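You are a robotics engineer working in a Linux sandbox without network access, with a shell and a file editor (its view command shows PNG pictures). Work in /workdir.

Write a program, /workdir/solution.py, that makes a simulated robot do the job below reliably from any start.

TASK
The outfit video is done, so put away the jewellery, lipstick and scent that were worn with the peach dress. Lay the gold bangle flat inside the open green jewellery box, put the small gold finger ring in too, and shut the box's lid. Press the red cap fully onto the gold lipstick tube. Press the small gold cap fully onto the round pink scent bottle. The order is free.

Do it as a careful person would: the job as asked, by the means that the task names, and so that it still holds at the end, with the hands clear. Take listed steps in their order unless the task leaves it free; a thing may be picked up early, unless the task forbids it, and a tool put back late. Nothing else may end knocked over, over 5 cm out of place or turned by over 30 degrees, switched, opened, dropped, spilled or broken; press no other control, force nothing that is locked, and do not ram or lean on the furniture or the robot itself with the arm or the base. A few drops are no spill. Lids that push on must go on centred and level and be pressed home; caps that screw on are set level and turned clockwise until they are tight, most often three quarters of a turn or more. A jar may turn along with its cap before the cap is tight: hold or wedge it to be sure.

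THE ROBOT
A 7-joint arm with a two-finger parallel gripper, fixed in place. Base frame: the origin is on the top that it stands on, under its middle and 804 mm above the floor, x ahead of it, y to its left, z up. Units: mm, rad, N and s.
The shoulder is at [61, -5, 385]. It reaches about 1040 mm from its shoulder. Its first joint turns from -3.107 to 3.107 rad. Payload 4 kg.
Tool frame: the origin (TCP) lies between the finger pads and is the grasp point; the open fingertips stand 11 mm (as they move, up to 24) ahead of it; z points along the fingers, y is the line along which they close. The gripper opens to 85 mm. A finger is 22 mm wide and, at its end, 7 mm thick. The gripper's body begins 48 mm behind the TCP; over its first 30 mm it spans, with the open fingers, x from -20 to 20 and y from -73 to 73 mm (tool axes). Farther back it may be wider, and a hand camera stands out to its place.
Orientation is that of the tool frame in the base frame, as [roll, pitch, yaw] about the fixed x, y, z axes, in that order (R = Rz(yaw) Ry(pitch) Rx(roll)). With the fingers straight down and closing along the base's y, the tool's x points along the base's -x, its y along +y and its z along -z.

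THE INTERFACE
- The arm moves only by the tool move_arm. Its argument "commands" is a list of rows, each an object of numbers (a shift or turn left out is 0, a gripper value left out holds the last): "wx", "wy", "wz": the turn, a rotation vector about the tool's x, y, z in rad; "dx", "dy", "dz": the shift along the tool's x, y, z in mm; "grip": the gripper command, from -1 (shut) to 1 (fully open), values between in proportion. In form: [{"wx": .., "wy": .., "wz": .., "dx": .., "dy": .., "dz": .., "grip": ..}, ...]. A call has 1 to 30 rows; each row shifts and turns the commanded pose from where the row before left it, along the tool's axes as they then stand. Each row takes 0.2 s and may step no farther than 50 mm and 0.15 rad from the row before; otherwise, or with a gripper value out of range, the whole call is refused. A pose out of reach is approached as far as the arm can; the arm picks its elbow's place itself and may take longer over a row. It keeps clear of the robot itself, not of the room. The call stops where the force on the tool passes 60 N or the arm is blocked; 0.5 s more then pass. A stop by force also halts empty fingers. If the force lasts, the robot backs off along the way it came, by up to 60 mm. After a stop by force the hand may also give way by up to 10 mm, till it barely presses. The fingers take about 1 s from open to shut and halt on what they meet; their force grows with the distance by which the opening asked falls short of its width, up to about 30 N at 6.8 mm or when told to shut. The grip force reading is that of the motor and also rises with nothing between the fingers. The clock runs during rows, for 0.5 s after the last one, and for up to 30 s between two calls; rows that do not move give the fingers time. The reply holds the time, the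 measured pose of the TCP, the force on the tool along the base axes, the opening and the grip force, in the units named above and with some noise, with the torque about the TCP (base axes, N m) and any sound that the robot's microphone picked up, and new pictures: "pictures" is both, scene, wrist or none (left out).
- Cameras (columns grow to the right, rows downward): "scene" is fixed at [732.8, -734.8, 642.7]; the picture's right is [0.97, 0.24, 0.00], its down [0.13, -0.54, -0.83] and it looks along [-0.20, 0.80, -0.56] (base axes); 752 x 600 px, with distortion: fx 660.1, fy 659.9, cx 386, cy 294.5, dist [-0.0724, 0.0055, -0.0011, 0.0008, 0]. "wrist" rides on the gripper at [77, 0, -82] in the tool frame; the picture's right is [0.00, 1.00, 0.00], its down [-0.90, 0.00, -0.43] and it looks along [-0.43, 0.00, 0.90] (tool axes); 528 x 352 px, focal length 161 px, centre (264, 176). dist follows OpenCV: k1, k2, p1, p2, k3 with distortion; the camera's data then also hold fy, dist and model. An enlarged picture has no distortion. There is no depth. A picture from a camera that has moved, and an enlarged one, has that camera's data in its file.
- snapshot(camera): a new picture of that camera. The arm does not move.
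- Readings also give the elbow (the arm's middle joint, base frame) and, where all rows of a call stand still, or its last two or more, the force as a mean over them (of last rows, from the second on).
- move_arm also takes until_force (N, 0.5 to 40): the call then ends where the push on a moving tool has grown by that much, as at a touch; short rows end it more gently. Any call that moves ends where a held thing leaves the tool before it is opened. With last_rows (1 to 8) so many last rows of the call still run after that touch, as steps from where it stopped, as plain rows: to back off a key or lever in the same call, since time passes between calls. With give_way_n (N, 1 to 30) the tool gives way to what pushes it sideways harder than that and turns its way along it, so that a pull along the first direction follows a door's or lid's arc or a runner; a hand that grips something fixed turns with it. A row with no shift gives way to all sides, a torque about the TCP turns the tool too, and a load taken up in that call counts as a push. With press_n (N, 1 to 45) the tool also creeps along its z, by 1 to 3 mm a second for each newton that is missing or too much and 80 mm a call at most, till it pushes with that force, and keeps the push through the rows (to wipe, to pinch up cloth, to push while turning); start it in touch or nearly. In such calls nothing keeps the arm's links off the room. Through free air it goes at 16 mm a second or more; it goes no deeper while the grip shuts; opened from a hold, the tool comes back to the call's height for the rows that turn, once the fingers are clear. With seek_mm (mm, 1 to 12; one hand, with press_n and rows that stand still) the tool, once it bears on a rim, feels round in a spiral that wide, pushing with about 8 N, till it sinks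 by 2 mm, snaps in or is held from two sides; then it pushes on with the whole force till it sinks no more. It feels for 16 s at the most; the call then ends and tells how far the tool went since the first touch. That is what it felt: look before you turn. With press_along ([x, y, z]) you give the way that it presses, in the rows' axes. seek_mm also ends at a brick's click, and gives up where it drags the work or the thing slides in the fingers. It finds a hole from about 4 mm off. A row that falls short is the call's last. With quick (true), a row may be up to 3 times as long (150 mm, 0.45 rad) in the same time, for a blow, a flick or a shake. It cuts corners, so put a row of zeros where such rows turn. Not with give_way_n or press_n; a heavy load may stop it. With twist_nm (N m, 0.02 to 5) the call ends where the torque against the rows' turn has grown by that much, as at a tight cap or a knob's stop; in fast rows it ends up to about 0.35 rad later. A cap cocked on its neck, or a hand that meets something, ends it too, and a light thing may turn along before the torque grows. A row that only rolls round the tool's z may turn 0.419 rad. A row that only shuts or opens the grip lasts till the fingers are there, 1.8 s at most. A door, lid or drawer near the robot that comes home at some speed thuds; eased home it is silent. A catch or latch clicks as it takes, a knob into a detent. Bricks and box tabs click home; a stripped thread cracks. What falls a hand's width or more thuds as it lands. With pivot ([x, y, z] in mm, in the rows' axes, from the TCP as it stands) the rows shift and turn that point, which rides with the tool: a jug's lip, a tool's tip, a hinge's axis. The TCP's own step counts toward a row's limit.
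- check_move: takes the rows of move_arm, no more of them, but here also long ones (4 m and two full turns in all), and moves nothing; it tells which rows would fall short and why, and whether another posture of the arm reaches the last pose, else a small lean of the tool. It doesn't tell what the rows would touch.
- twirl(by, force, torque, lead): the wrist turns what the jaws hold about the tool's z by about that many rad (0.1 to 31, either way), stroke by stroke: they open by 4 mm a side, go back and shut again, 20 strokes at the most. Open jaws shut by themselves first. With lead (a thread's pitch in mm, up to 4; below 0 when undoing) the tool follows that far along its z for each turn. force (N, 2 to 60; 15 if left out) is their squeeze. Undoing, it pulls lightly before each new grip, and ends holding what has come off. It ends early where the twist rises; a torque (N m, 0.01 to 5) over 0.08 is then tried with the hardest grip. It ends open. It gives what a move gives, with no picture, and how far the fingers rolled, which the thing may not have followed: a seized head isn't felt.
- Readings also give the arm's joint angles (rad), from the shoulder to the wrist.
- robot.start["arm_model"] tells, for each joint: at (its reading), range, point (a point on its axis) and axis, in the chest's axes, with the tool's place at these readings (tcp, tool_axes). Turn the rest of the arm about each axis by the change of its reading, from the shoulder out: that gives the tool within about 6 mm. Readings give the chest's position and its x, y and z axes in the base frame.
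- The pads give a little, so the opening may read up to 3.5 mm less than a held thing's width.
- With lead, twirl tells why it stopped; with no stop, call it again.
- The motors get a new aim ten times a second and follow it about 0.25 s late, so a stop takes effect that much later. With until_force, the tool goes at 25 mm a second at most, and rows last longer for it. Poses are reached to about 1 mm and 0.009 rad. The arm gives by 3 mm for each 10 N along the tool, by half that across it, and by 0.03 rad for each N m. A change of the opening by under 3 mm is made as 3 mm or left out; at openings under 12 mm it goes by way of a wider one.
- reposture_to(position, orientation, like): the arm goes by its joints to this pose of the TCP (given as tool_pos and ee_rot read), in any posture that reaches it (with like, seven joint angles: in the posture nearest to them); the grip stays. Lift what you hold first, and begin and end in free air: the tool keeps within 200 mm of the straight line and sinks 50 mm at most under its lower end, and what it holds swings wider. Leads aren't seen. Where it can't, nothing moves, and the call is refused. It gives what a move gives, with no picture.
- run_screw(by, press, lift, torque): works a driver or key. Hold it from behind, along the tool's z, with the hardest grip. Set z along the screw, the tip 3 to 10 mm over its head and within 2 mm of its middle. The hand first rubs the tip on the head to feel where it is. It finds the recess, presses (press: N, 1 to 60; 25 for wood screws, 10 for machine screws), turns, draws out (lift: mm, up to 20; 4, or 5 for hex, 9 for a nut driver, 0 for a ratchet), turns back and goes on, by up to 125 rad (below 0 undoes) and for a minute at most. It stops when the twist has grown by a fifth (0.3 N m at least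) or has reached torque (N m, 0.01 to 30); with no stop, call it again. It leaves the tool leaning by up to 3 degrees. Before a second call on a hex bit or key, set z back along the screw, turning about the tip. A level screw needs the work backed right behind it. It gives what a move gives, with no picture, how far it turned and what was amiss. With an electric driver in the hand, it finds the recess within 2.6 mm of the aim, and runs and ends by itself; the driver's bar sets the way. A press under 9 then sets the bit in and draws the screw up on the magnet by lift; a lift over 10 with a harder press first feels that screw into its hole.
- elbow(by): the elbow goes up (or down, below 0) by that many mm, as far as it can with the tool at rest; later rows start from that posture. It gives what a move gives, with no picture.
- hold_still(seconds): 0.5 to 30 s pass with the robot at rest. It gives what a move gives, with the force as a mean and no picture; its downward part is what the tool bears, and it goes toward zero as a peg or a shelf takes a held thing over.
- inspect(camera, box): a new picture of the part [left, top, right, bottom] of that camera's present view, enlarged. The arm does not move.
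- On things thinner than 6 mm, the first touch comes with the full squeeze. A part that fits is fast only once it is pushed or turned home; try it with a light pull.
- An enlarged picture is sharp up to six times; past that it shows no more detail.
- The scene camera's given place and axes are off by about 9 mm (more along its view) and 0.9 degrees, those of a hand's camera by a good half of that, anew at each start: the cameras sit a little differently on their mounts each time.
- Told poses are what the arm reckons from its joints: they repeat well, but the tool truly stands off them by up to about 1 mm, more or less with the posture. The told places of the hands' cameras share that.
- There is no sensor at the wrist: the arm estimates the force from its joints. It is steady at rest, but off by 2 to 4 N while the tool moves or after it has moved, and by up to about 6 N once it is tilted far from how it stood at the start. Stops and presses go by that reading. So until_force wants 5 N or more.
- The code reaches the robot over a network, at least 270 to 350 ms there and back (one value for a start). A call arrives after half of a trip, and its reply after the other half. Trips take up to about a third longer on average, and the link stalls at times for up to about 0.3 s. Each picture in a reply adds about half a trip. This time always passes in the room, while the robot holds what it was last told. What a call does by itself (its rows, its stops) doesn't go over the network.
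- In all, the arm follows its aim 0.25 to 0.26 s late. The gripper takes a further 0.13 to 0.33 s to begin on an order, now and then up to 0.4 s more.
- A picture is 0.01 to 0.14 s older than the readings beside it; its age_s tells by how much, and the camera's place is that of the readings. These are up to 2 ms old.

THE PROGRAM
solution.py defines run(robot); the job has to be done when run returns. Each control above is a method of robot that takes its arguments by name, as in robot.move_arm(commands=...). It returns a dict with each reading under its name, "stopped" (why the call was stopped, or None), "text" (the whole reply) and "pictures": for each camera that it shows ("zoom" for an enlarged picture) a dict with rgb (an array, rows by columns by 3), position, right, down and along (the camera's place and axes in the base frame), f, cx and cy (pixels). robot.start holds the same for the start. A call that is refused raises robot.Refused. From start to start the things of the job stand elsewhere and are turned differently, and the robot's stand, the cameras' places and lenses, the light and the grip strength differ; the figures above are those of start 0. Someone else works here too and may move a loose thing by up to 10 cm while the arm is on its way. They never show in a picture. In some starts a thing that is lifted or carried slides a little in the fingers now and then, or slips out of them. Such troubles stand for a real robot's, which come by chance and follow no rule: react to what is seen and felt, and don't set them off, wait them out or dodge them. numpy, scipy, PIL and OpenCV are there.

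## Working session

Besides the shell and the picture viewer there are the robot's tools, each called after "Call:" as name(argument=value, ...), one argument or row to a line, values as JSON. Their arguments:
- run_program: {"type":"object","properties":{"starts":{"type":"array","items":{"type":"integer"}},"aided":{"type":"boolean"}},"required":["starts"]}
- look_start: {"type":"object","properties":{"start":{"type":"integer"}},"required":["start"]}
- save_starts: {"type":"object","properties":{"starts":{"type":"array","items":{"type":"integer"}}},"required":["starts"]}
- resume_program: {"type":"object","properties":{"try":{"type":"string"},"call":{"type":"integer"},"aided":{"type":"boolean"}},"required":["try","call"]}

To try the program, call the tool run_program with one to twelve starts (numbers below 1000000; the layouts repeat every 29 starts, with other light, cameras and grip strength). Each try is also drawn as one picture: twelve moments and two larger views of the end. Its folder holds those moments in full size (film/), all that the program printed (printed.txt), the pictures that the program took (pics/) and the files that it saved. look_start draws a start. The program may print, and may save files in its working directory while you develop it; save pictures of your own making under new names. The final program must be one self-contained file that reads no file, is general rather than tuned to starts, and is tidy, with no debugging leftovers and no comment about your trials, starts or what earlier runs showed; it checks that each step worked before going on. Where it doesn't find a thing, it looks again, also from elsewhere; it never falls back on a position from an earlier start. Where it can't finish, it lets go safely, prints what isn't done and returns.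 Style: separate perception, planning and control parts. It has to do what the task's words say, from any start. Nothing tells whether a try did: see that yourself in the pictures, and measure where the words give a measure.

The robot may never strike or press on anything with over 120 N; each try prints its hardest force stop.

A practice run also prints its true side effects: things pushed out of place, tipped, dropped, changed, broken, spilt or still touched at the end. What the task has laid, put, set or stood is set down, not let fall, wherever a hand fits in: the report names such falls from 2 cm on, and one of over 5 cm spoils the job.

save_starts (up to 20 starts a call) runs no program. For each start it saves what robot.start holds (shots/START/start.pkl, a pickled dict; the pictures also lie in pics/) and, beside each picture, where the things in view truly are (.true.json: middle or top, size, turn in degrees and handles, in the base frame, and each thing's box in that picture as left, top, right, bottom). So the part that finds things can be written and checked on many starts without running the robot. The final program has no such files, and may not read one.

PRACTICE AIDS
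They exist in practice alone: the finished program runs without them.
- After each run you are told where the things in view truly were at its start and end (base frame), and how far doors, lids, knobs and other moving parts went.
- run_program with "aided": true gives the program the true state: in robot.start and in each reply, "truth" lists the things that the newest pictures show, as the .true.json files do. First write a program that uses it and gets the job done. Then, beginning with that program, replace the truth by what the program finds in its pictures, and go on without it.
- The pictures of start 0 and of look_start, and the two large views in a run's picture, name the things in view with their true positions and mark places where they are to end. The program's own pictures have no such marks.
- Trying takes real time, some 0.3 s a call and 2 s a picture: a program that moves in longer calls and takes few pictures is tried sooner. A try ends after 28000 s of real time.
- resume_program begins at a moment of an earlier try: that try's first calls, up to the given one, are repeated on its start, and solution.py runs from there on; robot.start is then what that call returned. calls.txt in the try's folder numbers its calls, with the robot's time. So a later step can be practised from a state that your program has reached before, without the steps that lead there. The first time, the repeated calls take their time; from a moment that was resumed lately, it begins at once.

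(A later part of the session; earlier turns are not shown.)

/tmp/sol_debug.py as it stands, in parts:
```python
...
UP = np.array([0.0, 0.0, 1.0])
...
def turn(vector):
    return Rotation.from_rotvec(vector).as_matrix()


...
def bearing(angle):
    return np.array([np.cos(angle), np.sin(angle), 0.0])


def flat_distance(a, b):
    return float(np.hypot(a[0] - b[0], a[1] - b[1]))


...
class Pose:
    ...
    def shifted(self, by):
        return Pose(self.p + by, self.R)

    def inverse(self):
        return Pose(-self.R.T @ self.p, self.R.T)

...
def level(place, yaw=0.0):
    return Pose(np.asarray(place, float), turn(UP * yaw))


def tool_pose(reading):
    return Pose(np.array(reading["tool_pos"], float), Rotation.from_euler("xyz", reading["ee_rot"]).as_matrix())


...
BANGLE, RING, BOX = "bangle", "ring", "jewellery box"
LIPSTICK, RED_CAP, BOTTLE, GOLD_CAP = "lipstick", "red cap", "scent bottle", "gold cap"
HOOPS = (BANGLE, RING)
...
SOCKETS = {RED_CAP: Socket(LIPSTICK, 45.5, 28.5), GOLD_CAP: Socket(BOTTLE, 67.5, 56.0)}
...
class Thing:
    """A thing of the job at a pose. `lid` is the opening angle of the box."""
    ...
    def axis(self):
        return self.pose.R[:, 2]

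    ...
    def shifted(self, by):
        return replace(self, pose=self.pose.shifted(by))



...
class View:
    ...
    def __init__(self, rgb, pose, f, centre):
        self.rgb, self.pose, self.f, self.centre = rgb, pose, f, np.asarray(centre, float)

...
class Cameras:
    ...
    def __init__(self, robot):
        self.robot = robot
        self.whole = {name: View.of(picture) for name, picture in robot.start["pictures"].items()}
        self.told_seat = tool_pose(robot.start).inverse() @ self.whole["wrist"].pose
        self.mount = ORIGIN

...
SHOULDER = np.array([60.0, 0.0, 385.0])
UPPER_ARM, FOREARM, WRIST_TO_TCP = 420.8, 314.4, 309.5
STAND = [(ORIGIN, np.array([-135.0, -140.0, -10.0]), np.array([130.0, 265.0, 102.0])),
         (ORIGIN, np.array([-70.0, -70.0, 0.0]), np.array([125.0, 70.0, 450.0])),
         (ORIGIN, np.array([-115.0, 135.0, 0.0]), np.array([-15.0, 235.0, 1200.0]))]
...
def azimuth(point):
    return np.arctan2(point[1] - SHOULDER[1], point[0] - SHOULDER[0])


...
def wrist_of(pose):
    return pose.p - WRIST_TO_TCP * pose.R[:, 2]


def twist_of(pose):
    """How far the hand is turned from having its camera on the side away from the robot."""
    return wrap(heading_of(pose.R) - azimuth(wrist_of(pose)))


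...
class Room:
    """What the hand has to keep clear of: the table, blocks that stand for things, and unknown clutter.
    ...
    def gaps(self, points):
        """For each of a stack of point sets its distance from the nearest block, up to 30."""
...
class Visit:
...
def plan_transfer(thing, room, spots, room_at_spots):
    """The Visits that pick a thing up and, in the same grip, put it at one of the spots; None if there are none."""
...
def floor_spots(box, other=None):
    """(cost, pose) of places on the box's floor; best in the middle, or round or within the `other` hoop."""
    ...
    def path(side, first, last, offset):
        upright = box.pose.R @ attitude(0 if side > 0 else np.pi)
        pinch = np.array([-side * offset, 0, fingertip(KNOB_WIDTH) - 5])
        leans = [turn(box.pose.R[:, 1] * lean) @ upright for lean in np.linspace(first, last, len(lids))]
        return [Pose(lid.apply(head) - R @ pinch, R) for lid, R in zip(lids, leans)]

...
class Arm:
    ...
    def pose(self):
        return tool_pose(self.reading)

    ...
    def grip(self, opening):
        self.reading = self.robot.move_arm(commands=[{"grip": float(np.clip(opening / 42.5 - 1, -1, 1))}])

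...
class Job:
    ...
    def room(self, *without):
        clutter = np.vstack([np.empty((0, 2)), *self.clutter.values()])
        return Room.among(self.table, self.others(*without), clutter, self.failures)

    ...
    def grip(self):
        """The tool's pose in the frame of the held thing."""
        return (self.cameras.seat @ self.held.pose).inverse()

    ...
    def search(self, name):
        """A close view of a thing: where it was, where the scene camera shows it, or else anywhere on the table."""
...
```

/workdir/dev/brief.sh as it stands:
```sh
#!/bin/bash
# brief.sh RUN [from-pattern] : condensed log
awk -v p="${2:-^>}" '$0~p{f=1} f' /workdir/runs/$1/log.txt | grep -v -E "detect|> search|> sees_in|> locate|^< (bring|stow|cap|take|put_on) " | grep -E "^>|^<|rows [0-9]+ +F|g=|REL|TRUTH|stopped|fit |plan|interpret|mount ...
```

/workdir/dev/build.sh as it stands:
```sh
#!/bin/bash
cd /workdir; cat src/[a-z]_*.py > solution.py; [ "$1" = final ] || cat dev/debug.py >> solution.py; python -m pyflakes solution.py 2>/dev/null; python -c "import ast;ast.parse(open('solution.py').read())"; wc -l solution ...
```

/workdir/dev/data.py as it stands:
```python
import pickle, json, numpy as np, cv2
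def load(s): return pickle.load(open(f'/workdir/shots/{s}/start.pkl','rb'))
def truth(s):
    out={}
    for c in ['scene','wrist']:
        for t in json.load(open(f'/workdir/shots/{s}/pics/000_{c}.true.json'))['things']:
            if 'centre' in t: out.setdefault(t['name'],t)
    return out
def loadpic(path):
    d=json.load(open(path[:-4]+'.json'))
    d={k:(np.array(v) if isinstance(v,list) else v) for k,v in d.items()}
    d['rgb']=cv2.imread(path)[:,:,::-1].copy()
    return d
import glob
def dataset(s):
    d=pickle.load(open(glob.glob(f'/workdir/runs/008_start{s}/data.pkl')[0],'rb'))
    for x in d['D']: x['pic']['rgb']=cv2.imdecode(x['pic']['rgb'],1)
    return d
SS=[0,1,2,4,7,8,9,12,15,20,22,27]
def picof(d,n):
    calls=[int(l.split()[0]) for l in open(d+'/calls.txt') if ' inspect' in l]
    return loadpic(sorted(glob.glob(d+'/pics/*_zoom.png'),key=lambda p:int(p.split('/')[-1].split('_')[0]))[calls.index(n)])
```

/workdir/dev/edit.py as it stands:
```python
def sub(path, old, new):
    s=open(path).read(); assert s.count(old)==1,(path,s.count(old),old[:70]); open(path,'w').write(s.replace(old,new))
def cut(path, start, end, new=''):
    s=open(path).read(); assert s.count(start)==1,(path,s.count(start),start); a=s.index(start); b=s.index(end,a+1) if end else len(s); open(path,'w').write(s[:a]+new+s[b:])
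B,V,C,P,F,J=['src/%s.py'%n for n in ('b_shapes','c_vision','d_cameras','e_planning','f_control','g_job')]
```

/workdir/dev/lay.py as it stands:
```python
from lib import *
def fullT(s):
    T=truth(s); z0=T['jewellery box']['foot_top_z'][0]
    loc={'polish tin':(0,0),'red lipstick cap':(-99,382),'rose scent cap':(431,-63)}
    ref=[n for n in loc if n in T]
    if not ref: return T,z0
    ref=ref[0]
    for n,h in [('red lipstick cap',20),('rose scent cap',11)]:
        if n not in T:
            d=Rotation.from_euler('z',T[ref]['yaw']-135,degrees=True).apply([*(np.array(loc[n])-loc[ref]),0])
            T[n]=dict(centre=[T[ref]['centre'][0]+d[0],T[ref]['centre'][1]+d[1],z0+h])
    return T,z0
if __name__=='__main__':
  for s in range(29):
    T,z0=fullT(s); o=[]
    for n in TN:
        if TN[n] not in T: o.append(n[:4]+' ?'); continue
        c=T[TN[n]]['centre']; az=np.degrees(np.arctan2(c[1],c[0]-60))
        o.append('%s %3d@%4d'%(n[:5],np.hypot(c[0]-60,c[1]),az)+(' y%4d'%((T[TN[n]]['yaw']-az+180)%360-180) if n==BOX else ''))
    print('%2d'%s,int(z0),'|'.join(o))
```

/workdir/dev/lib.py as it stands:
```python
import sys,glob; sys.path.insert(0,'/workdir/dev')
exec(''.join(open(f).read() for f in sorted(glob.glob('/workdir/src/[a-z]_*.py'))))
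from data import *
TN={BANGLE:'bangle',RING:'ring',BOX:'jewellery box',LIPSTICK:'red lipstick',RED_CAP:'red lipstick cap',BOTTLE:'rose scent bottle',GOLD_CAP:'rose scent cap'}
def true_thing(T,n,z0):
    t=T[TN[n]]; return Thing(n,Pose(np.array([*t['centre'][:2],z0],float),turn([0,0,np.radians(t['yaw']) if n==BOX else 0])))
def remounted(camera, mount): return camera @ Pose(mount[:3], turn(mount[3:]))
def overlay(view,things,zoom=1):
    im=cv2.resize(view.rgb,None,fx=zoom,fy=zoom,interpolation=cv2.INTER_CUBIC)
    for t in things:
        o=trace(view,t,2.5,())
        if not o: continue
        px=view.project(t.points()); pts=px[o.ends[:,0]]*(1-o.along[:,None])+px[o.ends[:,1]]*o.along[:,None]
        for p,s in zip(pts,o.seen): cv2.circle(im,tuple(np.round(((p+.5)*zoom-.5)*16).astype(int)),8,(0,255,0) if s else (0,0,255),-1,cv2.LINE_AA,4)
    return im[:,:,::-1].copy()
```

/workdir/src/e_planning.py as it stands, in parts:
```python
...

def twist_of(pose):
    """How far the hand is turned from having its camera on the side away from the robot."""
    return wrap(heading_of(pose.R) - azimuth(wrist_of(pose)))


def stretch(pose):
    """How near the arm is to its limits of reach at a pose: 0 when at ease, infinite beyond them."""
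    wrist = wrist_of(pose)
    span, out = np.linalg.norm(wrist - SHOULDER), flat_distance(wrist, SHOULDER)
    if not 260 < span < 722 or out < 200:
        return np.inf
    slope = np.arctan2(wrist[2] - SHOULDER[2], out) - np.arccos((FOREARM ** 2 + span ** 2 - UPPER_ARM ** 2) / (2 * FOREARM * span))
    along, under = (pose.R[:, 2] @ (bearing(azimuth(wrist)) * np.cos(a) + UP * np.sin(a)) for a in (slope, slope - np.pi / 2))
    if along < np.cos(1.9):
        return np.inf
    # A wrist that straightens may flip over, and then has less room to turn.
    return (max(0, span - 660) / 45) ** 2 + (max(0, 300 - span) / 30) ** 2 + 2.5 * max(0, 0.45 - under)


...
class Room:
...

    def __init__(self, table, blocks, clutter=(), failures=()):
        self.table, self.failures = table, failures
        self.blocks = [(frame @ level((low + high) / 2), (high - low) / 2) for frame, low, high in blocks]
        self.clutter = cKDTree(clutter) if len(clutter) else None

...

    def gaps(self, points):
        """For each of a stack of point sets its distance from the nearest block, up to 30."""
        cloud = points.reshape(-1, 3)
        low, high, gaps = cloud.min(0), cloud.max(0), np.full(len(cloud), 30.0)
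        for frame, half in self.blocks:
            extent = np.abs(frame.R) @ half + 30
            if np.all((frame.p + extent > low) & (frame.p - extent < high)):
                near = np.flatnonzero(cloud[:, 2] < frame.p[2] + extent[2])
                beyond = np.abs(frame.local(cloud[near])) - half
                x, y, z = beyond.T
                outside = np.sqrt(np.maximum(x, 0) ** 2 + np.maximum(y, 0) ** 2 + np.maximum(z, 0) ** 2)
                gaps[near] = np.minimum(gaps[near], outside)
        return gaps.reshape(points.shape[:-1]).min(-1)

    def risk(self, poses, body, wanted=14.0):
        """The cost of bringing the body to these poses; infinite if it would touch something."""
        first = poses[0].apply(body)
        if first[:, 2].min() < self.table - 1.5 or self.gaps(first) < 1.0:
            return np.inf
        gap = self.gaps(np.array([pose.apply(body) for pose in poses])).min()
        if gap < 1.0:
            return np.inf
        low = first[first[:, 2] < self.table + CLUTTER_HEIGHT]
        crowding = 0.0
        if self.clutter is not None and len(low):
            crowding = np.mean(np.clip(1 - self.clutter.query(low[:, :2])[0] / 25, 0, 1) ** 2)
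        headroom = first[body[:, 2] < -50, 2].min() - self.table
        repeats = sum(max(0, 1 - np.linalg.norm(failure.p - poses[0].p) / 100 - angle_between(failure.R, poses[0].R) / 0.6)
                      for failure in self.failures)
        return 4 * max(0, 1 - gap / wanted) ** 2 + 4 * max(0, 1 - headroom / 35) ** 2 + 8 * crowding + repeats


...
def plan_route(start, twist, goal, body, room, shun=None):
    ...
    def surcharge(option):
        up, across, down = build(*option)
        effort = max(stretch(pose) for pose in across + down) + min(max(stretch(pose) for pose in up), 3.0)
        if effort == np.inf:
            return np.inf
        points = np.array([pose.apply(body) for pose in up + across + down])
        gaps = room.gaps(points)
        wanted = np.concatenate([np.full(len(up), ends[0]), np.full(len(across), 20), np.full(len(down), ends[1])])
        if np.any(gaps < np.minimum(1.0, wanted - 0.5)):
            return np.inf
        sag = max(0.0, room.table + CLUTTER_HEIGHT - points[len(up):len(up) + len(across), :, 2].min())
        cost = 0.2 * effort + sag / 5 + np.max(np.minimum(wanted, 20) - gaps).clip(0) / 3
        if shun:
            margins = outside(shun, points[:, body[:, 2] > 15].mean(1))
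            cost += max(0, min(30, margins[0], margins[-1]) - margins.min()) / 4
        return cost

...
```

```bash
cd /workdir/dev; cat > elb1.py <<'E'
from lib import *
import re
def moves(f):
    step=''
    for l in open(f):
        if l.startswith('>'): step=l.split(' #')[0][2:]
        m=re.search(r'#(\d+) t \S+ rows (\S+) .*?(\[[^]]*\]) (\[[^]]*\]) f .* q \[(.*?)\]',l)
        if m: yield int(m[1]),step,m[2],tool_pose(dict(tool_pos=eval(m[3]),ee_rot=eval(m[4]))),np.array([float(x) for x in m[5].split()])
def d(p):
    a=azimuth(wrist_of(p)); z=p.R[:,2]
    return 'r%3d az%5.2f z%3d tw%5.2f out%4d side%4d'%(flat_distance(wrist_of(p),SHOULDER),a,wrist_of(p)[2],twist_of(p),np.degrees(np.arcsin(z@bearing(a))),np.degrees(np.arcsin(z@bearing(a+np.pi/2))))
if __name__=='__main__':
  for f in sorted(glob.glob('../runs/02[01]*/log.txt')):
    M=list(moves(f))
    for a,b in zip(M,M[1:]):
        if abs(b[4][2])>0.55 and abs(b[4][2])-abs(a[4][2])>0.3:
            print(f[8:-8],'#%d'%b[0],b[1][:14].ljust(14),d(a[3]),'q3 %.1f q6 %.1f'%(a[4][2],a[4][5]),'->',d(b[3]),b[4][:6])
E
export OMP_NUM_THREADS=1; python elb1.py | sed 's/_start/_/' | cut -c1-200
```

```text
020_15 #47 calibrate      r577 az-0.13 z511 tw 0.00 out -14 side   0 q3 0.3 q6 1.3 -> r459 az 0.25 z496 tw-1.28 out   4 side -16 [ 0.7  0.7  0.7  1.8 -0.3  0.7]
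020_15 #205 sees_in_place  r693 az-0.03 z312 tw 0.03 out  44 side   1 q3 -0.1 q6 0.3 -> r591 az 0.33 z322 tw-1.12 out  18 side -39 [ 0.8  1.3  0.9  1.3 -0.3  0.4]
020_16 #6 search jewelle r392 az 0.72 z587 tw 2.42 out   0 side   0 q3 -0.2 q6 0.9 -> r455 az 0.02 z680 tw 0.20 out  -8 side  -1 [ 0.4  0.4  0.6  1.5 -0.2  1.4]
020_16 #22 search gold ca r591 az-0.39 z556 tw-0.00 out   0 side   0 q3 0.6 q6 1.2 -> r534 az-0.06 z486 tw-0.80 out  20 side -20 [ 0.4  0.9  0.9  1.5 -0.6  0.6]
020_16 #28 calibrate      r633 az-0.16 z547 tw 0.00 out -10 side   0 q3 0.6 q6 1.5 -> r533 az-0.12 z509 tw-1.73 out   0 side   0 [ 0.4  0.9  0.9  1.5 -0.8  1.1]
020_16 #38 calibrate      r532 az-0.15 z510 tw 1.72 out   0 side   0 q3 0.2 q6 0.9 -> r521 az-0.14 z499 tw 0.01 out   0 side   0 [ 0.2  0.8  0.6  1.6 -0.5  1. ]
020_16 #46 calibrate      r300 az-0.14 z477 tw-0.00 out  25 side   0 q3 -0.2 q6 -0.1 -> r548 az-0.14 z512 tw 0.00 out -14 side   0 [ 0.3  0.8  0.7  1.4 -0.5  1.3]
020_16 #48 calibrate      r548 az-0.14 z512 tw 0.00 out -14 side   0 q3 0.7 q6 1.3 -> r430 az 0.27 z497 tw-1.30 out   4 side -16 [ 1.   0.9  1.2  1.9 -0.7  0.8]
020_16 #52 search bangle  r432 az-0.54 z498 tw 1.31 out   4 side  16 q3 0.3 q6 0.8 -> r668 az-0.37 z545 tw 0.00 out  -9 side   0 [-0.2  1.1  0.7  0.8 -0.6  1.6]
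020_16 #63 measure bangle r385 az-0.05 z545 tw 2.08 out   0 side   0 q3 0.3 q6 0.8 -> r542 az-0.34 z438 tw 0.34 out   0 side   0 [ 0.1  1.   0.7  1.5 -0.7  1. ]
020_16 #86 search ring    r397 az-0.02 z511 tw 2.05 out   0 side   0 q3 0.1 q6 0.7 -> r617 az-0.14 z545 tw 0.01 out  -9 side   0 [ 0.1  0.9  0.6  1.1 -0.5  1.5]
020_16 #97 measure ring   r387 az-0.01 z545 tw 2.30 out   0 side   0 q3 0.2 q6 0.8 -> r495 az-0.08 z436 tw 0.08 out   0 side   0 [ 0.3  0.9  0.7  1.7 -0.7  0.8]
020_16 #120 search jewelle r402 az-0.01 z470 tw 2.29 out   0 side   0 q3 0.0 q6 0.6 -> r451 az-0.03 z684 tw 0.01 out  -9 side   0 [ 0.4  0.4  0.7  1.5 -0.2  1.5]
020_17 #28 calibrate      r659 az-0.48 z547 tw 0.00 out  -9 side   0 q3 0.2 q6 1.5 -> r581 az-0.45 z509 tw-1.71 out   0 side   0 [-0.2  0.9  0.6  1.3 -0.5  1.1]
020_17 #48 calibrate      r597 az-0.46 z511 tw-0.00 out -14 side   0 q3 0.3 q6 1.3 -> r476 az-0.10 z497 tw-1.26 out   5 side -16 [ 0.4  0.7  0.7  1.7 -0.3  0.7]
020_17 #99 measure ring   r558 az 0.22 z551 tw 1.88 out   0 side   0 q3 0.5 q6 1.1 -> r558 az-0.37 z444 tw-0.31 out   0 side   0 [ 0.1  1.1  1.   1.4 -1.   1.1]
020_17 #220 sees_in_place  r676 az-0.27 z298 tw 0.01 out  39 side   0 q3 0.0 q6 0.3 -> r665 az-0.68 z356 tw 0.94 out  22 side  31 [-0.9  1.3 -0.7  0.9  0.1  0.6]
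020_18 #6 search jewelle r498 az-0.77 z572 tw-2.38 out   0 side   0 q3 0.1 q6 1.0 -> r523 az 0.00 z667 tw-0.43 out  -7 side   3 [-0.4  0.6 -0.7  1.3  0.3  1.5]
020_18 #13 search lipstic r595 az-0.59 z518 tw 0.00 out  29 side   0 q3 -0.5 q6 0.7 -> r373 az-0.07 z587 tw-0.01 out  -9 side   0 [-0.7  0.4 -0.8  1.9  0.3  1.1]
020_18 #48 calibrate      r265 az 0.34 z498 tw-1.60 out   0 side -17 q3 0.5 q6 0.5 -> r299 az-0.79 z498 tw 0.99 out   9 side  14 [-1.4  0.5 -0.8  2.3  0.4  0.3]
020_18 #49 calibrate      r299 az-0.79 z498 tw 0.99 out   9 side  14 q3 -0.8 q6 0.3 -> r266 az-1.05 z499 tw 1.59 out   0 side  17 [-1.9  0.6 -1.1  2.4  0.6  0.5]
020_18 #51 calibrate      r266 az-1.05 z499 tw 1.59 out   0 side  17 q3 -1.1 q6 0.5 -> r265 az-1.04 z635 tw 1.59 out   0 side  16 [-2.3  0.5 -1.7  2.1  0.2  1. ]
020_19 #27 calibrate      r570 az-0.35 z547 tw-0.00 out  -9 side   0 q3 0.6 q6 1.3 -> r486 az-0.36 z509 tw-1.72 out   0 side   0 [ 0.2  0.9  1.1  1.7 -0.8  1.1]
020_19 #37 calibrate      r484 az-0.40 z509 tw 1.71 out   0 side   0 q3 0.3 q6 0.8 -> r474 az-0.39 z499 tw 0.00 out   0 side   0 [ 0.1  0.7  0.8  1.7 -0.6  0.9]
020_19 #45 calibrate      r255 az-0.38 z478 tw-0.00 out  25 side   0 q3 -0.3 q6 -0.2 -> r501 az-0.38 z511 tw 0.00 out -14 side   0 [ 0.   0.7  0.7  1.6 -0.4  1.2]
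020_19 #47 calibrate      r501 az-0.38 z511 tw 0.00 out -14 side   0 q3 0.7 q6 1.2 -> r388 az 0.07 z497 tw-1.35 out   4 side -16 [ 0.8  0.7  1.1  2.  -0.6  0.7]
020_19 #305 measure lipsti r590 az 0.24 z585 tw-0.00 out -10 side   0 q3 0.1 q6 1.4 -> r521 az-0.23 z377 tw 2.04 out -12 side  26 [-0.6  1.1 -0.6  1.6  0.1  0.8]
020_19 #327 search lipstic r535 az-0.24 z255 tw 1.82 out -12 side  56 q3 0.0 q6 -1.2 -> r590 az 0.24 z585 tw-0.01 out -10 side   0 [ 0.6  0.9  0.9  1.2  2.6 -1.5]
020_19 #383 measure scent  r587 az-0.16 z595 tw-0.00 out   0 side   0 q3 0.1 q6 1.3 -> r529 az-0.65 z385 tw 1.69 out  -4 side  34 [-1.   1.1 -0.7  1.5 -0.   0.7]
020_19 #402 sees_in_place  r663 az-0.44 z315 tw 0.69 out  26 side  21 q3 -0.3 q6 0.5 -> r584 az-0.54 z373 tw 1.60 out   0 side  34 [-0.9  1.2 -0.7  1.3 -0.   0.8]
020_8 #39 calibrate      r338 az 0.20 z510 tw 1.73 out   0 side   0 q3 0.2 q6 0.6 -> r328 az 0.22 z500 tw 0.00 out   0 side   0 [ 0.7  0.5  0.7  2.2 -0.5  0.6]
020_8 #47 calibrate      r355 az 0.23 z511 tw-0.00 out -14 side   0 q3 0.8 q6 0.9 -> r263 az 0.92 z498 tw-1.59 out   0 side -17 [ 1.8  0.6  1.3  2.4 -0.6  0.5]
021_12 #27 calibrate      r617 az 0.34 z554 tw-0.00 out   0 side   0 q3 0.2 q6 1.2 -> r624 az 0.37 z507 tw-1.71 out   0 side   0 [ 0.6  1.   0.6  1.1 -0.5  1.2]
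021_12 #47 calibrate      r639 az 0.35 z509 tw-0.00 out -14 side   0 q3 0.3 q6 1.5 -> r516 az 0.69 z496 tw-1.24 out   5 side -16 [ 1.1  0.8  0.7  1.6 -0.3  0.8]
021_12 #125 measure ring   r613 az 0.52 z474 tw 0.67 out   0 side   0 q3 0.2 q6 1.1 -> r645 az 0.41 z437 tw-1.20 out   0 side   0 [ 0.7  1.1  0.6  1.  -0.6  1.2]
021_12 #281 measure gold c r664 az 0.31 z408 tw 0.70 out  14 side  12 q3 -0.2 q6 0.8 -> r652 az 0.22 z263 tw 1.10 out  20 side  43 [-0.1  1.5 -0.8  0.9 -0.1  0.6]
021_19 #27 calibrate      r572 az-0.35 z548 tw 0.00 out -10 side   0 q3 0.7 q6 1.4 -> r485 az-0.36 z508 tw-1.73 out   0 side   0 [ 0.2  0.9  1.1  1.7 -0.8  1.1]
021_19 #37 calibrate      r484 az-0.40 z509 tw 1.72 out   0 side   0 q3 0.3 q6 0.8 -> r473 az-0.38 z500 tw 0.00 out   0 side   0 [ 0.1  0.7  0.8  1.7 -0.6  0.9]
021_19 #45 calibrate      r253 az-0.38 z476 tw-0.00 out  26 side   0 q3 -0.3 q6 -0.2 -> r501 az-0.38 z510 tw-0.01 out -14 side   0 [ 0.   0.7  0.7  1.6 -0.4  1.2]
021_19 #47 calibrate      r501 az-0.38 z510 tw-0.01 out -14 side   0 q3 0.7 q6 1.2 -> r388 az 0.07 z498 tw-1.34 out   3 side -16 [ 0.8  0.7  1.1  2.  -0.6  0.7]
021_19 #204 seated red cap r485 az 0.02 z397 tw-1.59 out   0 side  19 q3 0.2 q6 0.7 -> r628 az 0.59 z395 tw-2.16 out -15 side -23 [ 0.9  1.2  0.8  1.1 -0.3  1.2]
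021_19 #216 measure scent  r589 az-0.15 z595 tw-0.01 out   0 side   0 q3 0.2 q6 1.3 -> r529 az-0.65 z384 tw 1.70 out  -4 side  34 [-1.   1.1 -0.6  1.5 -0.1  0.7]
021_21 #49 calibrate      r500 az-0.20 z510 tw 0.00 out -14 side   0 q3 0.4 q6 1.1 -> r388 az 0.25 z496 tw-1.35 out   3 side -16 [ 0.9  0.6  0.9  2.  -0.4  0.6]
021_21 #86 is_stowed bang r316 az 0.37 z385 tw-2.52 out   0 side   0 q3 0.2 q6 0.2 -> r382 az 0.26 z513 tw-2.40 out   0 side   0 [ 0.7  0.5  0.7  2.  -0.5  0.8]
021_21 #222 seated red cap r338 az-0.53 z397 tw-0.77 out -14 side  13 q3 0.2 q6 0.6 -> r393 az 0.43 z384 tw-2.24 out -18 side -22 [ 1.1  1.   1.   2.1 -0.5  0.7]
021_21 #226 withdraw       r336 az 0.56 z386 tw-2.36 out -20 side -20 q3 0.9 q6 0.6 -> r334 az 0.57 z609 tw-2.36 out -20 side -20 [ 1.6  0.6  1.5  2.  -0.1  1.2]
021_21 #239 measure gold c r648 az-0.58 z375 tw 0.04 out  29 side   1 q3 0.1 q6 0.5 -> r600 az-0.73 z349 tw 1.26 out  11 side  37 [-1.1  1.3 -0.8  1.2  0.1  0.6]
021_23 #211 measure scent  r603 az-0.31 z599 tw 0.00 out   0 side   0 q3 -0.1 q6 1.3 -> r514 az-0.68 z391 tw 1.47 out   3 side  29 [-1.1  1.1 -0.8  1.6  0.2  0.6]
021_23 #220 measure scent  r602 az-0.31 z599 tw-0.00 out   0 side   0 q3 -0.0 q6 1.3 -> r631 az 0.15 z388 tw-1.72 out  -5 side -34 [ 0.4  1.2  0.7  1.1 -0.   1. ]
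021_24 #50 calibrate      r625 az-0.07 z509 tw 0.00 out -14 side   0 q3 0.3 q6 1.4 -> r500 az 0.27 z496 tw-1.24 out   5 side -16 [ 0.7  0.8  0.7  1.6 -0.3  0.7]
021_24 #60 measure jewell r578 az 0.12 z682 tw-0.01 out  -9 side   0 q3 0.1 q6 1.6 -> r424 az-0.04 z545 tw-2.47 out   7 side   6 [ 0.4  0.5  0.7  1.9 -0.6  0.8]
021_24 #89 withdraw       r409 az 0.10 z443 tw-2.64 out   8 side   4 q3 0.5 q6 0.5 -> r408 az 0.10 z644 tw-2.64 out   8 side   5 [ 0.7  0.4  0.8  1.7 -0.4  1. ]
021_24 #97 measure jewell r577 az 0.11 z685 tw 0.00 out  -9 side   0 q3 0.0 q6 1.6 -> r497 az 0.08 z549 tw-2.38 out   0 side   0 [ 0.4  0.7  0.6  1.6 -0.4  1. ]
021_25 #28 calibrate      r638 az-0.04 z547 tw 0.00 out  -9 side   0 q3 0.6 q6 1.5 -> r533 az 0.01 z513 tw-1.72 out   0 side   0 [ 0.5  0.9  1.   1.5 -0.8  1.2]
021_25 #38 calibrate      r533 az-0.02 z513 tw 1.72 out   0 side   0 q3 0.2 q6 0.9 -> r523 az-0.00 z503 tw-0.00 out   0 side   0 [ 0.4  0.8  0.7  1.5 -0.5  1. ]
021_25 #46 calibrate      r302 az-0.01 z480 tw 0.00 out  25 side   0 q3 -0.1 q6 -0.1 -> r551 az-0.00 z514 tw-0.00 out -14 side   0 [ 0.4  0.9  0.8  1.4 -0.5  1.3]
021_25 #48 calibrate      r551 az-0.00 z514 tw-0.00 out -14 side   0 q3 0.8 q6 1.3 -> r433 az 0.40 z501 tw-1.30 out   4 side -16 [ 1.1  0.8  1.2  1.9 -0.7  0.8]
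021_25 #52 search bangle  r432 az-0.41 z501 tw 1.30 out   4 side  16 q3 0.2 q6 0.7 -> r664 az-0.13 z552 tw-0.00 out -10 side   0 [ 0.1  1.   0.6  0.8 -0.5  1.6]
021_25 #204 seated red cap r534 az 0.07 z404 tw-0.60 out -12 side   8 q3 0.1 q6 0.9 -> r364 az 0.71 z396 tw-1.25 out   8 side -27 [ 1.2  0.8  0.7  2.2 -0.2  0.1]
021_25 #208 withdraw       r298 az 0.62 z397 tw-1.16 out  11 side -25 q3 0.7 q6 -0.1 -> r296 az 0.62 z612 tw-1.16 out  11 side -25 [1.5 0.1 1.  2.1 0.5 0.7]
021_26 #28 calibrate      r587 az 0.16 z547 tw-0.00 out  -9 side   0 q3 0.3 q6 1.3 -> r456 az 0.22 z506 tw-1.73 out   0 side   0 [ 0.7  0.7  0.8  1.8 -0.6  0.9]
021_26 #38 calibrate      r455 az 0.18 z506 tw 1.72 out   0 side   0 q3 0.1 q6 0.8 -> r445 az 0.20 z497 tw-0.00 out   0 side   0 [ 0.6  0.6  0.6  1.8 -0.5  0.8]
021_26 #48 calibrate      r471 az 0.21 z508 tw-0.00 out -14 side   0 q3 0.6 q6 1.1 -> r361 az 0.69 z496 tw-1.38 out   3 side -16 [ 1.4  0.7  1.1  2.1 -0.6  0.6]
021_26 #133 measure jewell r527 az-0.08 z443 tw 0.07 out -20 side  -1 q3 0.3 q6 1.1 -> r386 az-0.40 z515 tw-1.72 out   2 side  20 [ 0.1  0.5  0.7  2.  -0.9  0.9]
021_26 #201 seated red cap r515 az 0.64 z396 tw 0.68 out -15 side -12 q3 0.2 q6 0.9 -> r296 az-0.05 z385 tw 1.37 out   5 side  27 [-0.5  0.9 -0.7  2.3  0.  -0. ]
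021_26 #218 measure gold c r665 az-0.39 z398 tw 0.05 out  30 side   1 q3 0.1 q6 0.6 -> r590 az-0.72 z346 tw 1.24 out  13 side  42 [-1.1  1.3 -0.9  1.3  0.1  0.5]
021_28 #6 search jewelle r415 az-0.79 z673 tw-2.35 out   0 side   0 q3 0.1 q6 1.2 -> r435 az 0.07 z687 tw-0.20 out  -8 side   1 [-0.4  0.4 -0.7  1.5  0.2  1.4]
021_28 #13 search lipstic r489 az-0.46 z519 tw 0.00 out  29 side   0 q3 -0.3 q6 0.4 -> r471 az 0.76 z585 tw-0.01 out -10 side   0 [ 0.3  0.6 -0.8  1.6  0.4  1.3]
021_28 #35 calibrate      r569 az-0.10 z635 tw 0.00 out   0 side   0 q3 -0.5 q6 1.4 -> r615 az-0.17 z637 tw 1.76 out   0 side   0 [-0.5  0.9 -0.8  0.9  0.6  1.5]
021_28 #51 calibrate      r504 az 0.24 z494 tw-1.25 out   5 side -16 q3 0.1 q6 0.8 -> r504 az-0.45 z494 tw 1.25 out   5 side  16 [-1.   0.9 -0.9  1.6  0.6  0.8]
021_28 #61 measure jewell r439 az 0.19 z681 tw 0.01 out -10 side   0 q3 -0.1 q6 1.4 -> r254 az 0.22 z543 tw 2.60 out   8 side  -5 [-0.3  0.2 -0.6  2.3  0.5  0.5]
021_28 #86 is_stowed bang r320 az 0.15 z383 tw 2.83 out   0 side   0 q3 -0.3 q6 0.2 -> r335 az 0.13 z507 tw 2.73 out   0 side   0 [-0.4  0.5 -0.8  2.1  0.6  0.7]
021_28 #90 withdraw       r369 az 0.31 z508 tw 2.55 out   0 side   0 q3 -0.7 q6 0.7 -> r368 az 0.31 z649 tw 2.55 out   0 side   0 [-0.4  0.4 -1.   1.8  0.3  1.1]
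021_28 #125 is_stowed ring r328 az 0.24 z383 tw-2.76 out   0 side   0 q3 0.4 q6 0.3 -> r358 az 0.20 z507 tw-2.58 out   0 side   0 [ 0.8  0.5  0.8  2.1 -0.6  0.7]
021_28 #129 withdraw       r328 az 0.37 z507 tw-2.75 out   0 side   0 q3 0.8 q6 0.7 -> r327 az 0.37 z648 tw-2.75 out   0 side   0 [ 1.3  0.2  1.1  2.  -0.2  1.1]
021_9 #40 calibrate      r609 az-0.19 z547 tw 0.00 out  -9 side   0 q3 0.5 q6 1.4 -> r550 az-0.17 z512 tw-1.72 out   0 side   0 [ 0.3  0.9  0.8  1.4 -0.7  1.1]
021_9 #58 calibrate      r317 az-0.19 z479 tw-0.01 out  26 side   0 q3 -0.0 q6 -0.0 -> r565 az-0.19 z513 tw 0.00 out -14 side   0 [ 0.1  0.8  0.6  1.4 -0.4  1.3]
021_9 #60 calibrate      r565 az-0.19 z513 tw 0.00 out -14 side   0 q3 0.6 q6 1.3 -> r448 az 0.20 z500 tw-1.29 out   4 side -16 [ 0.8  0.8  1.   1.8 -0.6  0.7]
```

```bash
cd /workdir/dev; cat > elb2.py <<'E'
from elb1 import *
def elbow_of(pose,lam):
    reach=wrist_of(pose)-SHOULDER; span=np.linalg.norm(reach); way=reach/span
    lift=lam*UP-pose.R[:,2]; lift=lift-way*(lift@way); lift/=np.linalg.norm(lift)
    along=(UPPER_ARM**2-FOREARM**2+span**2)/(2*span)
    return SHOULDER+way*along+lift*np.sqrt(max(0,UPPER_ARM**2-along**2))
D=[]
for f in sorted(glob.glob('../runs/02[01]*/log.txt')+glob.glob('../runs/019*/log.txt')):
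    for n,step,rows,p,q in moves(f):
        if rows.isdigit() and int(rows)>5: D.append((f,n,p,q))
def lat(p,E): return (E-SHOULDER)@bearing(azimuth(p.p)+np.pi/2)
act=np.array([lat(p,SHOULDER+420.8*np.array([np.sin(q[1])*np.cos(q[0]),np.sin(q[1])*np.sin(q[0]),np.cos(q[1])])) for f,n,p,q in D])
print(len(D),np.percentile(act,[0,1,5,50,95,99,100]).round())
for lam in (0,0.2,0.5,1,3):
    pr=np.array([lat(p,elbow_of(p,lam)) for f,n,p,q in D]); e=act-pr; m=np.abs(pr)>60
    print(lam,'all',np.percentile(e,[0,1,5,50,95,99,100]).round(),'tilted',np.std(e[m]).round(),np.polyfit(pr[m],act[m],1).round(2))
pr=np.array([lat(p,elbow_of(p,0.3)) for f,n,p,q in D])
for i in np.argsort(act-pr)[:10]: print(D[i][0][8:-8],D[i][1],d(D[i][2]),D[i][3][:3],int(act[i]),int(pr[i]))
E
export OMP_NUM_THREADS=1; python elb2.py
```

```text
1848 [-381. -218. -106.    5.  118.  196.  317.]
0 all [-323. -142.  -92.    4.  114.  170.  218.] tilted 84.0 [0.65 0.58]
0.2 all [-323. -127.  -88.    4.  113.  159.  204.] tilted 77.0 [0.71 0.74]
0.5 all [-323. -115.  -81.    3.  112.  154.  191.] tilted 73.0 [0.79 0.58]
1 all [-323. -113.  -77.    4.  108.  149.  184.] tilted 70.0 [0.89 1.32]
3 all [-324. -114.  -75.    4.  107.  154.  198.] tilted 72.0 [1.12 3.77]
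019_start8 84 r241 az-0.37 z519 tw 1.74 out   0 side   0 [ 1.8 -1.2  1.2] -324 -1
019_start8 82 r248 az-0.48 z648 tw 1.86 out   0 side   0 [ 1.7 -1.1  0.9] -305 0
019_start8 86 r230 az-0.32 z508 tw-0.01 out   0 side   0 [ 1.8 -0.9  1.5] -279 1
019_start8 88 r256 az-0.33 z520 tw 0.00 out -14 side   0 [ 1.8 -0.9  1.5] -279 0
019_start8 80 r200 az-0.33 z648 tw 0.00 out   0 side   0 [ 1.2 -0.6  1. ] -237 0
019_start13 175 r449 az 1.11 z406 tw 0.69 out -22 side -18 [ 0.8  0.9 -0.5] -8 155
019_start8 250 r381 az 0.72 z388 tw 1.09 out -13 side -26 [ 0.5  0.8 -0.3] 59 215
020_start18 16 r381 az 0.49 z572 tw 0.01 out -10 side   0 [-0.2  0.6 -1. ] -152 -1
019_start6 103 r542 az 0.01 z430 tw-0.53 out   0 side   0 [-0.4  1.  -0.7] -138 2
019_start15 227 r473 az 0.01 z480 tw 0.40 out -10 side  -4 [-0.4  0.8 -0.6] -102 33
```

```bash
cd /workdir; python - <<'E'
import sys; sys.path.insert(0,'dev')
from edit import *
sub(P,'''def twist_of(pose):''','''def elbow_of(pose):
    """About where the arm puts its elbow: up, and leaning the way that the hand leans."""
    reach = wrist_of(pose) - SHOULDER
    along = 0.5 + (UPPER_ARM ** 2 - FOREARM ** 2) / (2 * reach @ reach)
    out = 0.7 * UP - pose.R[:, 2]
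    out -= reach * (out @ reach) / (reach @ reach)
    return SHOULDER + along * reach + out * np.sqrt(max(0, UPPER_ARM ** 2 - along ** 2 * (reach @ reach)) / (out @ out))


def twist_of(pose):''')
sub(P,'''    # A wrist that straightens may flip over, and then has less room to turn.
    return (max(0, span - 660) / 45) ** 2 + (max(0, 300 - span) / 30) ** 2 + 2.5 * max(0, 0.45 - under)
''','''    # A wrist that straightens may flip over, and so may the shoulder under a wrist that comes near its axis.
    flipping = 2.5 * max(0, 0.45 - under) + (max(0, 260 - out) / 40) ** 2
    return (max(0, span - 660) / 45) ** 2 + (max(0, 300 - span) / 30) ** 2 + flipping
''')
cut(P,'''    def __init__(self, table, blocks, clutter=(), failures=()):''','''    def gaps(self, points):''','''    def __init__(self, table, blocks, clutter=(), failures=(), places=()):
        self.table, self.failures = table, failures
        self.blocks = [(frame @ level((low + high) / 2), (high - low) / 2) for frame, low, high in blocks]
        self.clutter = cKDTree(clutter) if len(clutter) else None
        self.azimuths = [azimuth(place) for place in places]

    @classmethod
    def among(cls, table, things, clutter=(), failures=()):
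        blocks = [part for thing in things for part in thing.blocks()]
        return cls(table, STAND + blocks, clutter, failures, [thing.middle for thing in things])

    def sway(self, pose):
        """The cost of an elbow that swings out beside all the things, to where walls and shelves may be."""
        elbow, known = elbow_of(pose), [azimuth(pose.p), *self.azimuths]
        beyond = np.clip(max(min(known) - azimuth(elbow), azimuth(elbow) - max(known)), 0, np.pi / 2)
        return (max(0, flat_distance(elbow, SHOULDER) * np.sin(beyond) - 40) / 35) ** 2

''')
sub(P,'''        return 4 * max(0, 1 - gap / wanted) ** 2 + 4 * max(0, 1 - headroom / 35) ** 2 + 8 * crowding + repeats
''','''        tightness = max(0, 1 - gap / wanted) ** 2 + max(0, 1 - headroom / 35) ** 2
        return 4 * tightness + 8 * crowding + repeats + self.sway(poses[0])
''')
sub(P,'''        cost = 0.2 * effort + sag / 5 + np.max(np.minimum(wanted, 20) - gaps).clip(0) / 3
''','''        sway = max(0, max(map(room.sway, across[::2])) - max(room.sway(start), room.sway(goal)))
        cost = 0.2 * effort + sway + sag / 5 + np.max(np.minimum(wanted, 20) - gaps).clip(0) / 3
''')
E
cd dev; cat > plan2.py <<'E'
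from lay import *
def d(p):
    a=azimuth(wrist_of(p)); z=p.R[:,2]
    return '%4.1f/%3d/%3d'%(twist_of(p),np.degrees(np.arcsin(z@bearing(a))),np.degrees(np.arcsin(z@bearing(a+np.pi/2))))
for s in eval(sys.argv[1]):
    T,z0=fullT(s); th={n:true_thing(T,n,z0) for n in TN if TN[n] in T}; o=[]
    oth=lambda *x:[t for n,t in th.items() if n not in x]
    for n in (BANGLE,RING,BOX,RED_CAP,GOLD_CAP):
        if n not in th: continue
        if n==BOX: th[BOX]=replace(th[BOX],lid=0); continue
        base=SOCKETS[n].base if n in SOCKETS else BOX
        spots=floor_spots(th[BOX],th[BANGLE] if n==RING else None) if base==BOX else [(0,th[base].pose.shifted(UP*SOCKETS[n].home))]
        r1=Room.among(z0,oth(n)); r2=Room.among(z0,oth(n,*(HOOPS if base==BOX else [base]))); vw=plan_transfer(th[n],r1,spots,r2)
        if not vw: o.append('none'); continue
        v,w=vw; grip=th[n].pose.inverse()@v.pose
        if n in SOCKETS or v.pose.R[2,2]>-0.999: o.append('%s %s s%.1f > %s s%.1f'%(n[:3],d(v.pose),r1.sway(v.pose),d(w.pose),r2.sway(w.pose)))
        th[n]=Thing(n,w.pose@grip.inverse())
    print('%2d'%s,' | '.join(o),flush=True)
E
export OMP_NUM_THREADS=1; python plan2.py "range(0,29,2)" > /tmp/a.txt & python plan2.py "range(1,29,2)" > /tmp/b.txt; wait; sort -n /tmp/a.txt /tmp/b.txt | sed 's/  */ /g; s/ s0.0//g'
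```

```text
 0 red 0.1/-14/ 0 > -0.0/-14/ 0 | gol -0.3/ 23/ -6 > -0.4/ 23/ -9
 1 red -0.1/-14/ 1 > 0.1/-14/ -1 | gol -1.0/ 18/-28 > 0.0/ 34/ 1
 2 red 0.1/-14/ -2 > -0.1/-14/ 2 | gol -0.6/ 28/-18 > -1.0/ 17/-29
 3 red -0.1/-19/ 1 > 0.0/-19/ 0 | gol -1.3/ 11/-42 > 0.1/ 44/ 5
 4 red -0.2/ -9/ 1 > -0.0/ -9/ 0 | gol -0.4/ 32/-11 > 0.1/ 34/ 4
 5 red 0.1/-14/ 0 > -0.1/-14/ 1 | gol 0.0/ 24/ 0 > 0.4/ 22/ 9
 6 red 0.1/-14/ 0 > -0.1/-14/ 1 | gol -0.0/ 29/ 0 > -0.1/ 29/ -3
 7 red -0.1/-14/ 1 > -0.0/-14/ 0 | gol 1.0/ 16/ 24 > -0.1/ 29/ -2
 8 red 0.0/ 44/ 1 > -0.1/ 44/ -5 | gol 0.0/-19/ 0 > -0.0/-19/ 0
 9 red -0.0/-14/ 0 > -0.0/-14/ 0 | gol 0.1/ 34/ 2 > -0.1/ 34/ -1
10 red -0.0/-14/ 0 > 0.1/-14/ 0 | gol -0.3/ 37/-12 > 0.1/ 39/ 4
11 
12 red 0.0/-19/ 0 > 0.0/-19/ 0 | gol -1.0/ 23/-40 > 0.1/ 49/ 4
13 red 0.1/-14/ 0 > -0.0/-14/ 0 | gol 0.7/ 26/ 21 > -0.1/ 34/ -3
14 ban 2.5/ 12/-10 > 1.2/ -5/-15 | red -0.1/-19/ 1 > 0.0/-19/ 0 | gol 0.1/ 14/ 0 > -0.1/ 14/ -2
15 rin -0.8/-10/ 11 > 1.3/ -4/-15 s1.1 | red 0.0/ 44/ 1 > 1.3/ 10/ 42 | gol 0.0/-19/ 0 > -0.0/-19/ 0
16 red -0.1/-19/ 1 > -0.1/-19/ 1 | gol 0.1/ 14/ 0 > -0.0/ 14/ 0
17 red -0.1/ -9/ 0 > -0.1/ -9/ 0 | gol 0.0/ 39/ 0 > -0.8/ 26/-27
18 ban -2.4/ 6/ 5 > -1.9/ 2/ 7 | red -0.4/-18/ 7 > 0.0/-19/ 0 | gol 0.5/ 30/ 15 > -0.3/ 33/ -8
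19 red -1.2/ 0/ 0 > 0.0/ 0/ 0 | gol 0.0/ 24/ 0 > -1.4/ 4/-24
20 red 0.1/-19/ -2 > -0.4/-17/ 8 | gol 0.1/ 14/ 0 > -0.1/ 14/ -1
21 red -1.3/ -2/ 9 > -0.0/ -9/ 0 | gol -0.9/ 23/-30 > 0.0/ 39/ 0
22 red 0.0/-19/ 0 > -0.0/-19/ 0 | gol -0.9/ 27/-37 > 0.0/ 49/ 0
23 red 0.1/ -9/ 0 > -0.1/ -9/ 0 | gol -0.0/ 29/ 0 > -1.5/ 1/-29
24 red 0.1/-14/ 0 > 0.0/-14/ 0 | gol -0.6/ 27/-19 > 0.2/ 34/ 5
25 red 0.1/-14/ 0 > 0.1/-14/ -1 | gol 0.0/ 24/ 0 > -1.4/ 3/-24
26 red 0.1/-14/ 0 > 0.0/-14/ 0 | gol -1.0/ 21/-31 > 0.1/ 39/ 3
27 red -0.1/ -9/ 0 > 0.1/ -9/ 0 | gol -0.3/ 37/-12 > -0.5/ 33/-18
28 
```

```bash
cd /workdir; dev/build.sh; cat > dev/shelf.py <<'E'
from elb1 import *
from lay import fullT
def clearance(f):
    s=int(re.search(r'start(\d+)',f)[1])%29
    T,_=fullT(s if s not in(11,28) else {11:23,28:0}[s]); t=T['red lipstick cap']; yaw=t.get('yaw')
    g=T['rose scent cap']; v=np.array(g['centre'][:2])-t['centre'][:2]
    rot=np.arctan2(v[1],v[0])-np.arctan2(-445,530); n=bearing(np.pi/4+rot); a=bearing(3*np.pi/4+rot)
    corner=np.array([*t['centre'][:2],0])+a*(82-340)+n*(-264-200)+UP*418
    best=(1e9,)
    for k,step,rows,p,q in moves(f):
        u=np.array([np.sin(q[1])*np.cos(q[0]),np.sin(q[1])*np.sin(q[0]),np.cos(q[1])])
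        P=SHOULDER+np.linspace(60,420,20)[:,None]*u-corner
        dd=np.linalg.norm(np.c_[np.maximum(-P@a,0),np.maximum(P@n,0),np.maximum(P[:,2],0)],axis=1).min()
        best=min(best,(round(dd),k,step,q[:3].tolist()))
    return best
for f in sorted(sum([glob.glob('../runs/%s*/log.txt'%r) for r in sys.argv[1:]],[])): print(f[8:-8],clearance(f))
E
cd dev; export OMP_NUM_THREADS=1; python shelf.py 021; cd ..; dev/brief.sh 021_start12 "> stow ring" | awk '/> shut_lid/{exit} 1' | grep -E "^>|^<|REL|TRUTH|left the|interpret|g=-1" | cut -c1-150
```

```text
2019 solution.py
021_start12 (117, 281, 'measure gold cap', [-0.1, 1.5, -0.8])
021_start14 (168, 52, 'calibrate', [-1.1, 0.8, -0.5])
021_start19 (113, 216, 'measure scent bottle', [-1.0, 1.1, -0.6])
021_start21 (105, 239, 'measure gold cap', [-1.1, 1.3, -0.8])
021_start23 (57, 211, 'measure scent bottle', [-1.1, 1.1, -0.8])
021_start24 (144, 52, 'calibrate', [-0.6, 0.7, -0.3])
021_start25 (115, 263, 'seated gold cap', [-1.1, 0.9, -0.5])
021_start26 (67, 218, 'measure gold cap', [-1.1, 1.3, -0.9])
021_start28 (123, 51, 'calibrate', [-1.0, 0.9, -0.9])
021_start9 (144, 62, 'calibrate', [-0.6, 0.6, -0.1])
> stow ring #84
> draw_out #87
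> bring ring jewellery box #87
> measure jewellery box #90
> take #94
> measure ring #95
 #103 t 220.9 rows 1 g=-1.00 [648.1, 216.5, 24.0] [3.142, -0.002, 1.313] f [-1.3, 0.2, 5.0] w 24.8 
 #106 REL ring [-0.6 0.14 22.4 ] believed [ 0.14 -0.76 21.86] tilt 0 
 #107 REL ring [ -5.24 10.88 170.73] believed [ 0.14 -0.76 21.86] tilt 180 SLID
 #107 t 238.1 rows 27 [645.7, 216.3, 172.7] [3.14, 0.002, 1.306] f [1.1, 1.6, 0.9] w 0.0 stopped in row 4: the held thing left the tool
> withdraw #107
> stow ring #107
 #110 interpret (array([654.9 , 207.59, 1.41]), 'axis', array([0., 0., 1.]), 'ERR [-0.1 -0.41 -0.59] tilt 180')
 #115 interpret (array([654.83, 207.61, 1.78]), 'axis', array([0., 0., 1.]), 'ERR [-0.17 -0.39 -0.22] tilt 180')
> draw_out #115
> bring ring jewellery box #115
> measure jewellery box #118
> take #122
> measure ring #123
 #132 t 298.8 rows 1 g=-1.00 [655.5, 207.7, 24.1] [-3.138, -0.002, -0.787] f [0.0, -0.5, 3.8] w 24.4 
 #135 REL ring [ 9.91 -32.32 39.87] believed [ 0.81 -0.86 22.29] tilt 180 
 #135 t 301.3 rows 1 [655.1, 208.3, 41.9] [3.14, -0.002, -0.787] f [0.7, -0.6, 1.6] w 0.0 stopped in row 1: the held thing left the tool
> withdraw #135
> stow ring #138
 #141 interpret (array([684.27, 224.27, 1.67]), 'axis', array([0., 0., 1.]), 'ERR [-0.73 0.27 -0.33] tilt 180')
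 #146 interpret (array([684.25, 224.41, 1.49]), 'axis', array([0., 0., 1.]), 'ERR [-0.75 0.41 -0.51] tilt 180')
> draw_out #146
> bring ring jewellery box #146
> measure jewellery box #149
> take #153
> measure ring #154
 #164 t 367.4 rows 1 g=-1.00 [684.2, 225.1, 24.1] [3.14, 0.0, 1.313] f [-0.6, -0.4, 4.0] w 23.6 
 #167 REL ring [-0.27 -0.2 22. ] believed [ 0.41 -0.83 22.5 ] tilt 180 
> set_down #172
 #173 REL ring [-0.4 -2.5 27.39] believed [ 0.41 -0.83 22.5 ] tilt 180 SLID
 #173 t 398.1 rows 12 F [378.9, 383.2, 35.4] [3.135, 0.005, 2.525] f [-0.2, 0.3, 1.1] w 0.0 stopped in row 11: the held thing left the tool
< set_down SETBACK the ring slipped out
> withdraw #173
> stow ring #174
 #177 interpret (array([377.33, 381.52, 8.16]), 'axis', array([0., 0., 1.]), 'ERR [-0.67 0.52 0.16] tilt 180')
 #181 interpret (array([377.75, 381.04, 7.51]), 'axis', array([0., 0., 1.]), 'ERR [-0.25 0.04 -0.49] tilt 180')
> is_stowed ring #181
 #185 interpret (array([376.98, 381.22, 8.78]), 'axis', array([0., 0., 1.]), 'ERR [-1.02 0.22 0.78] tilt 180')
> withdraw #185
```

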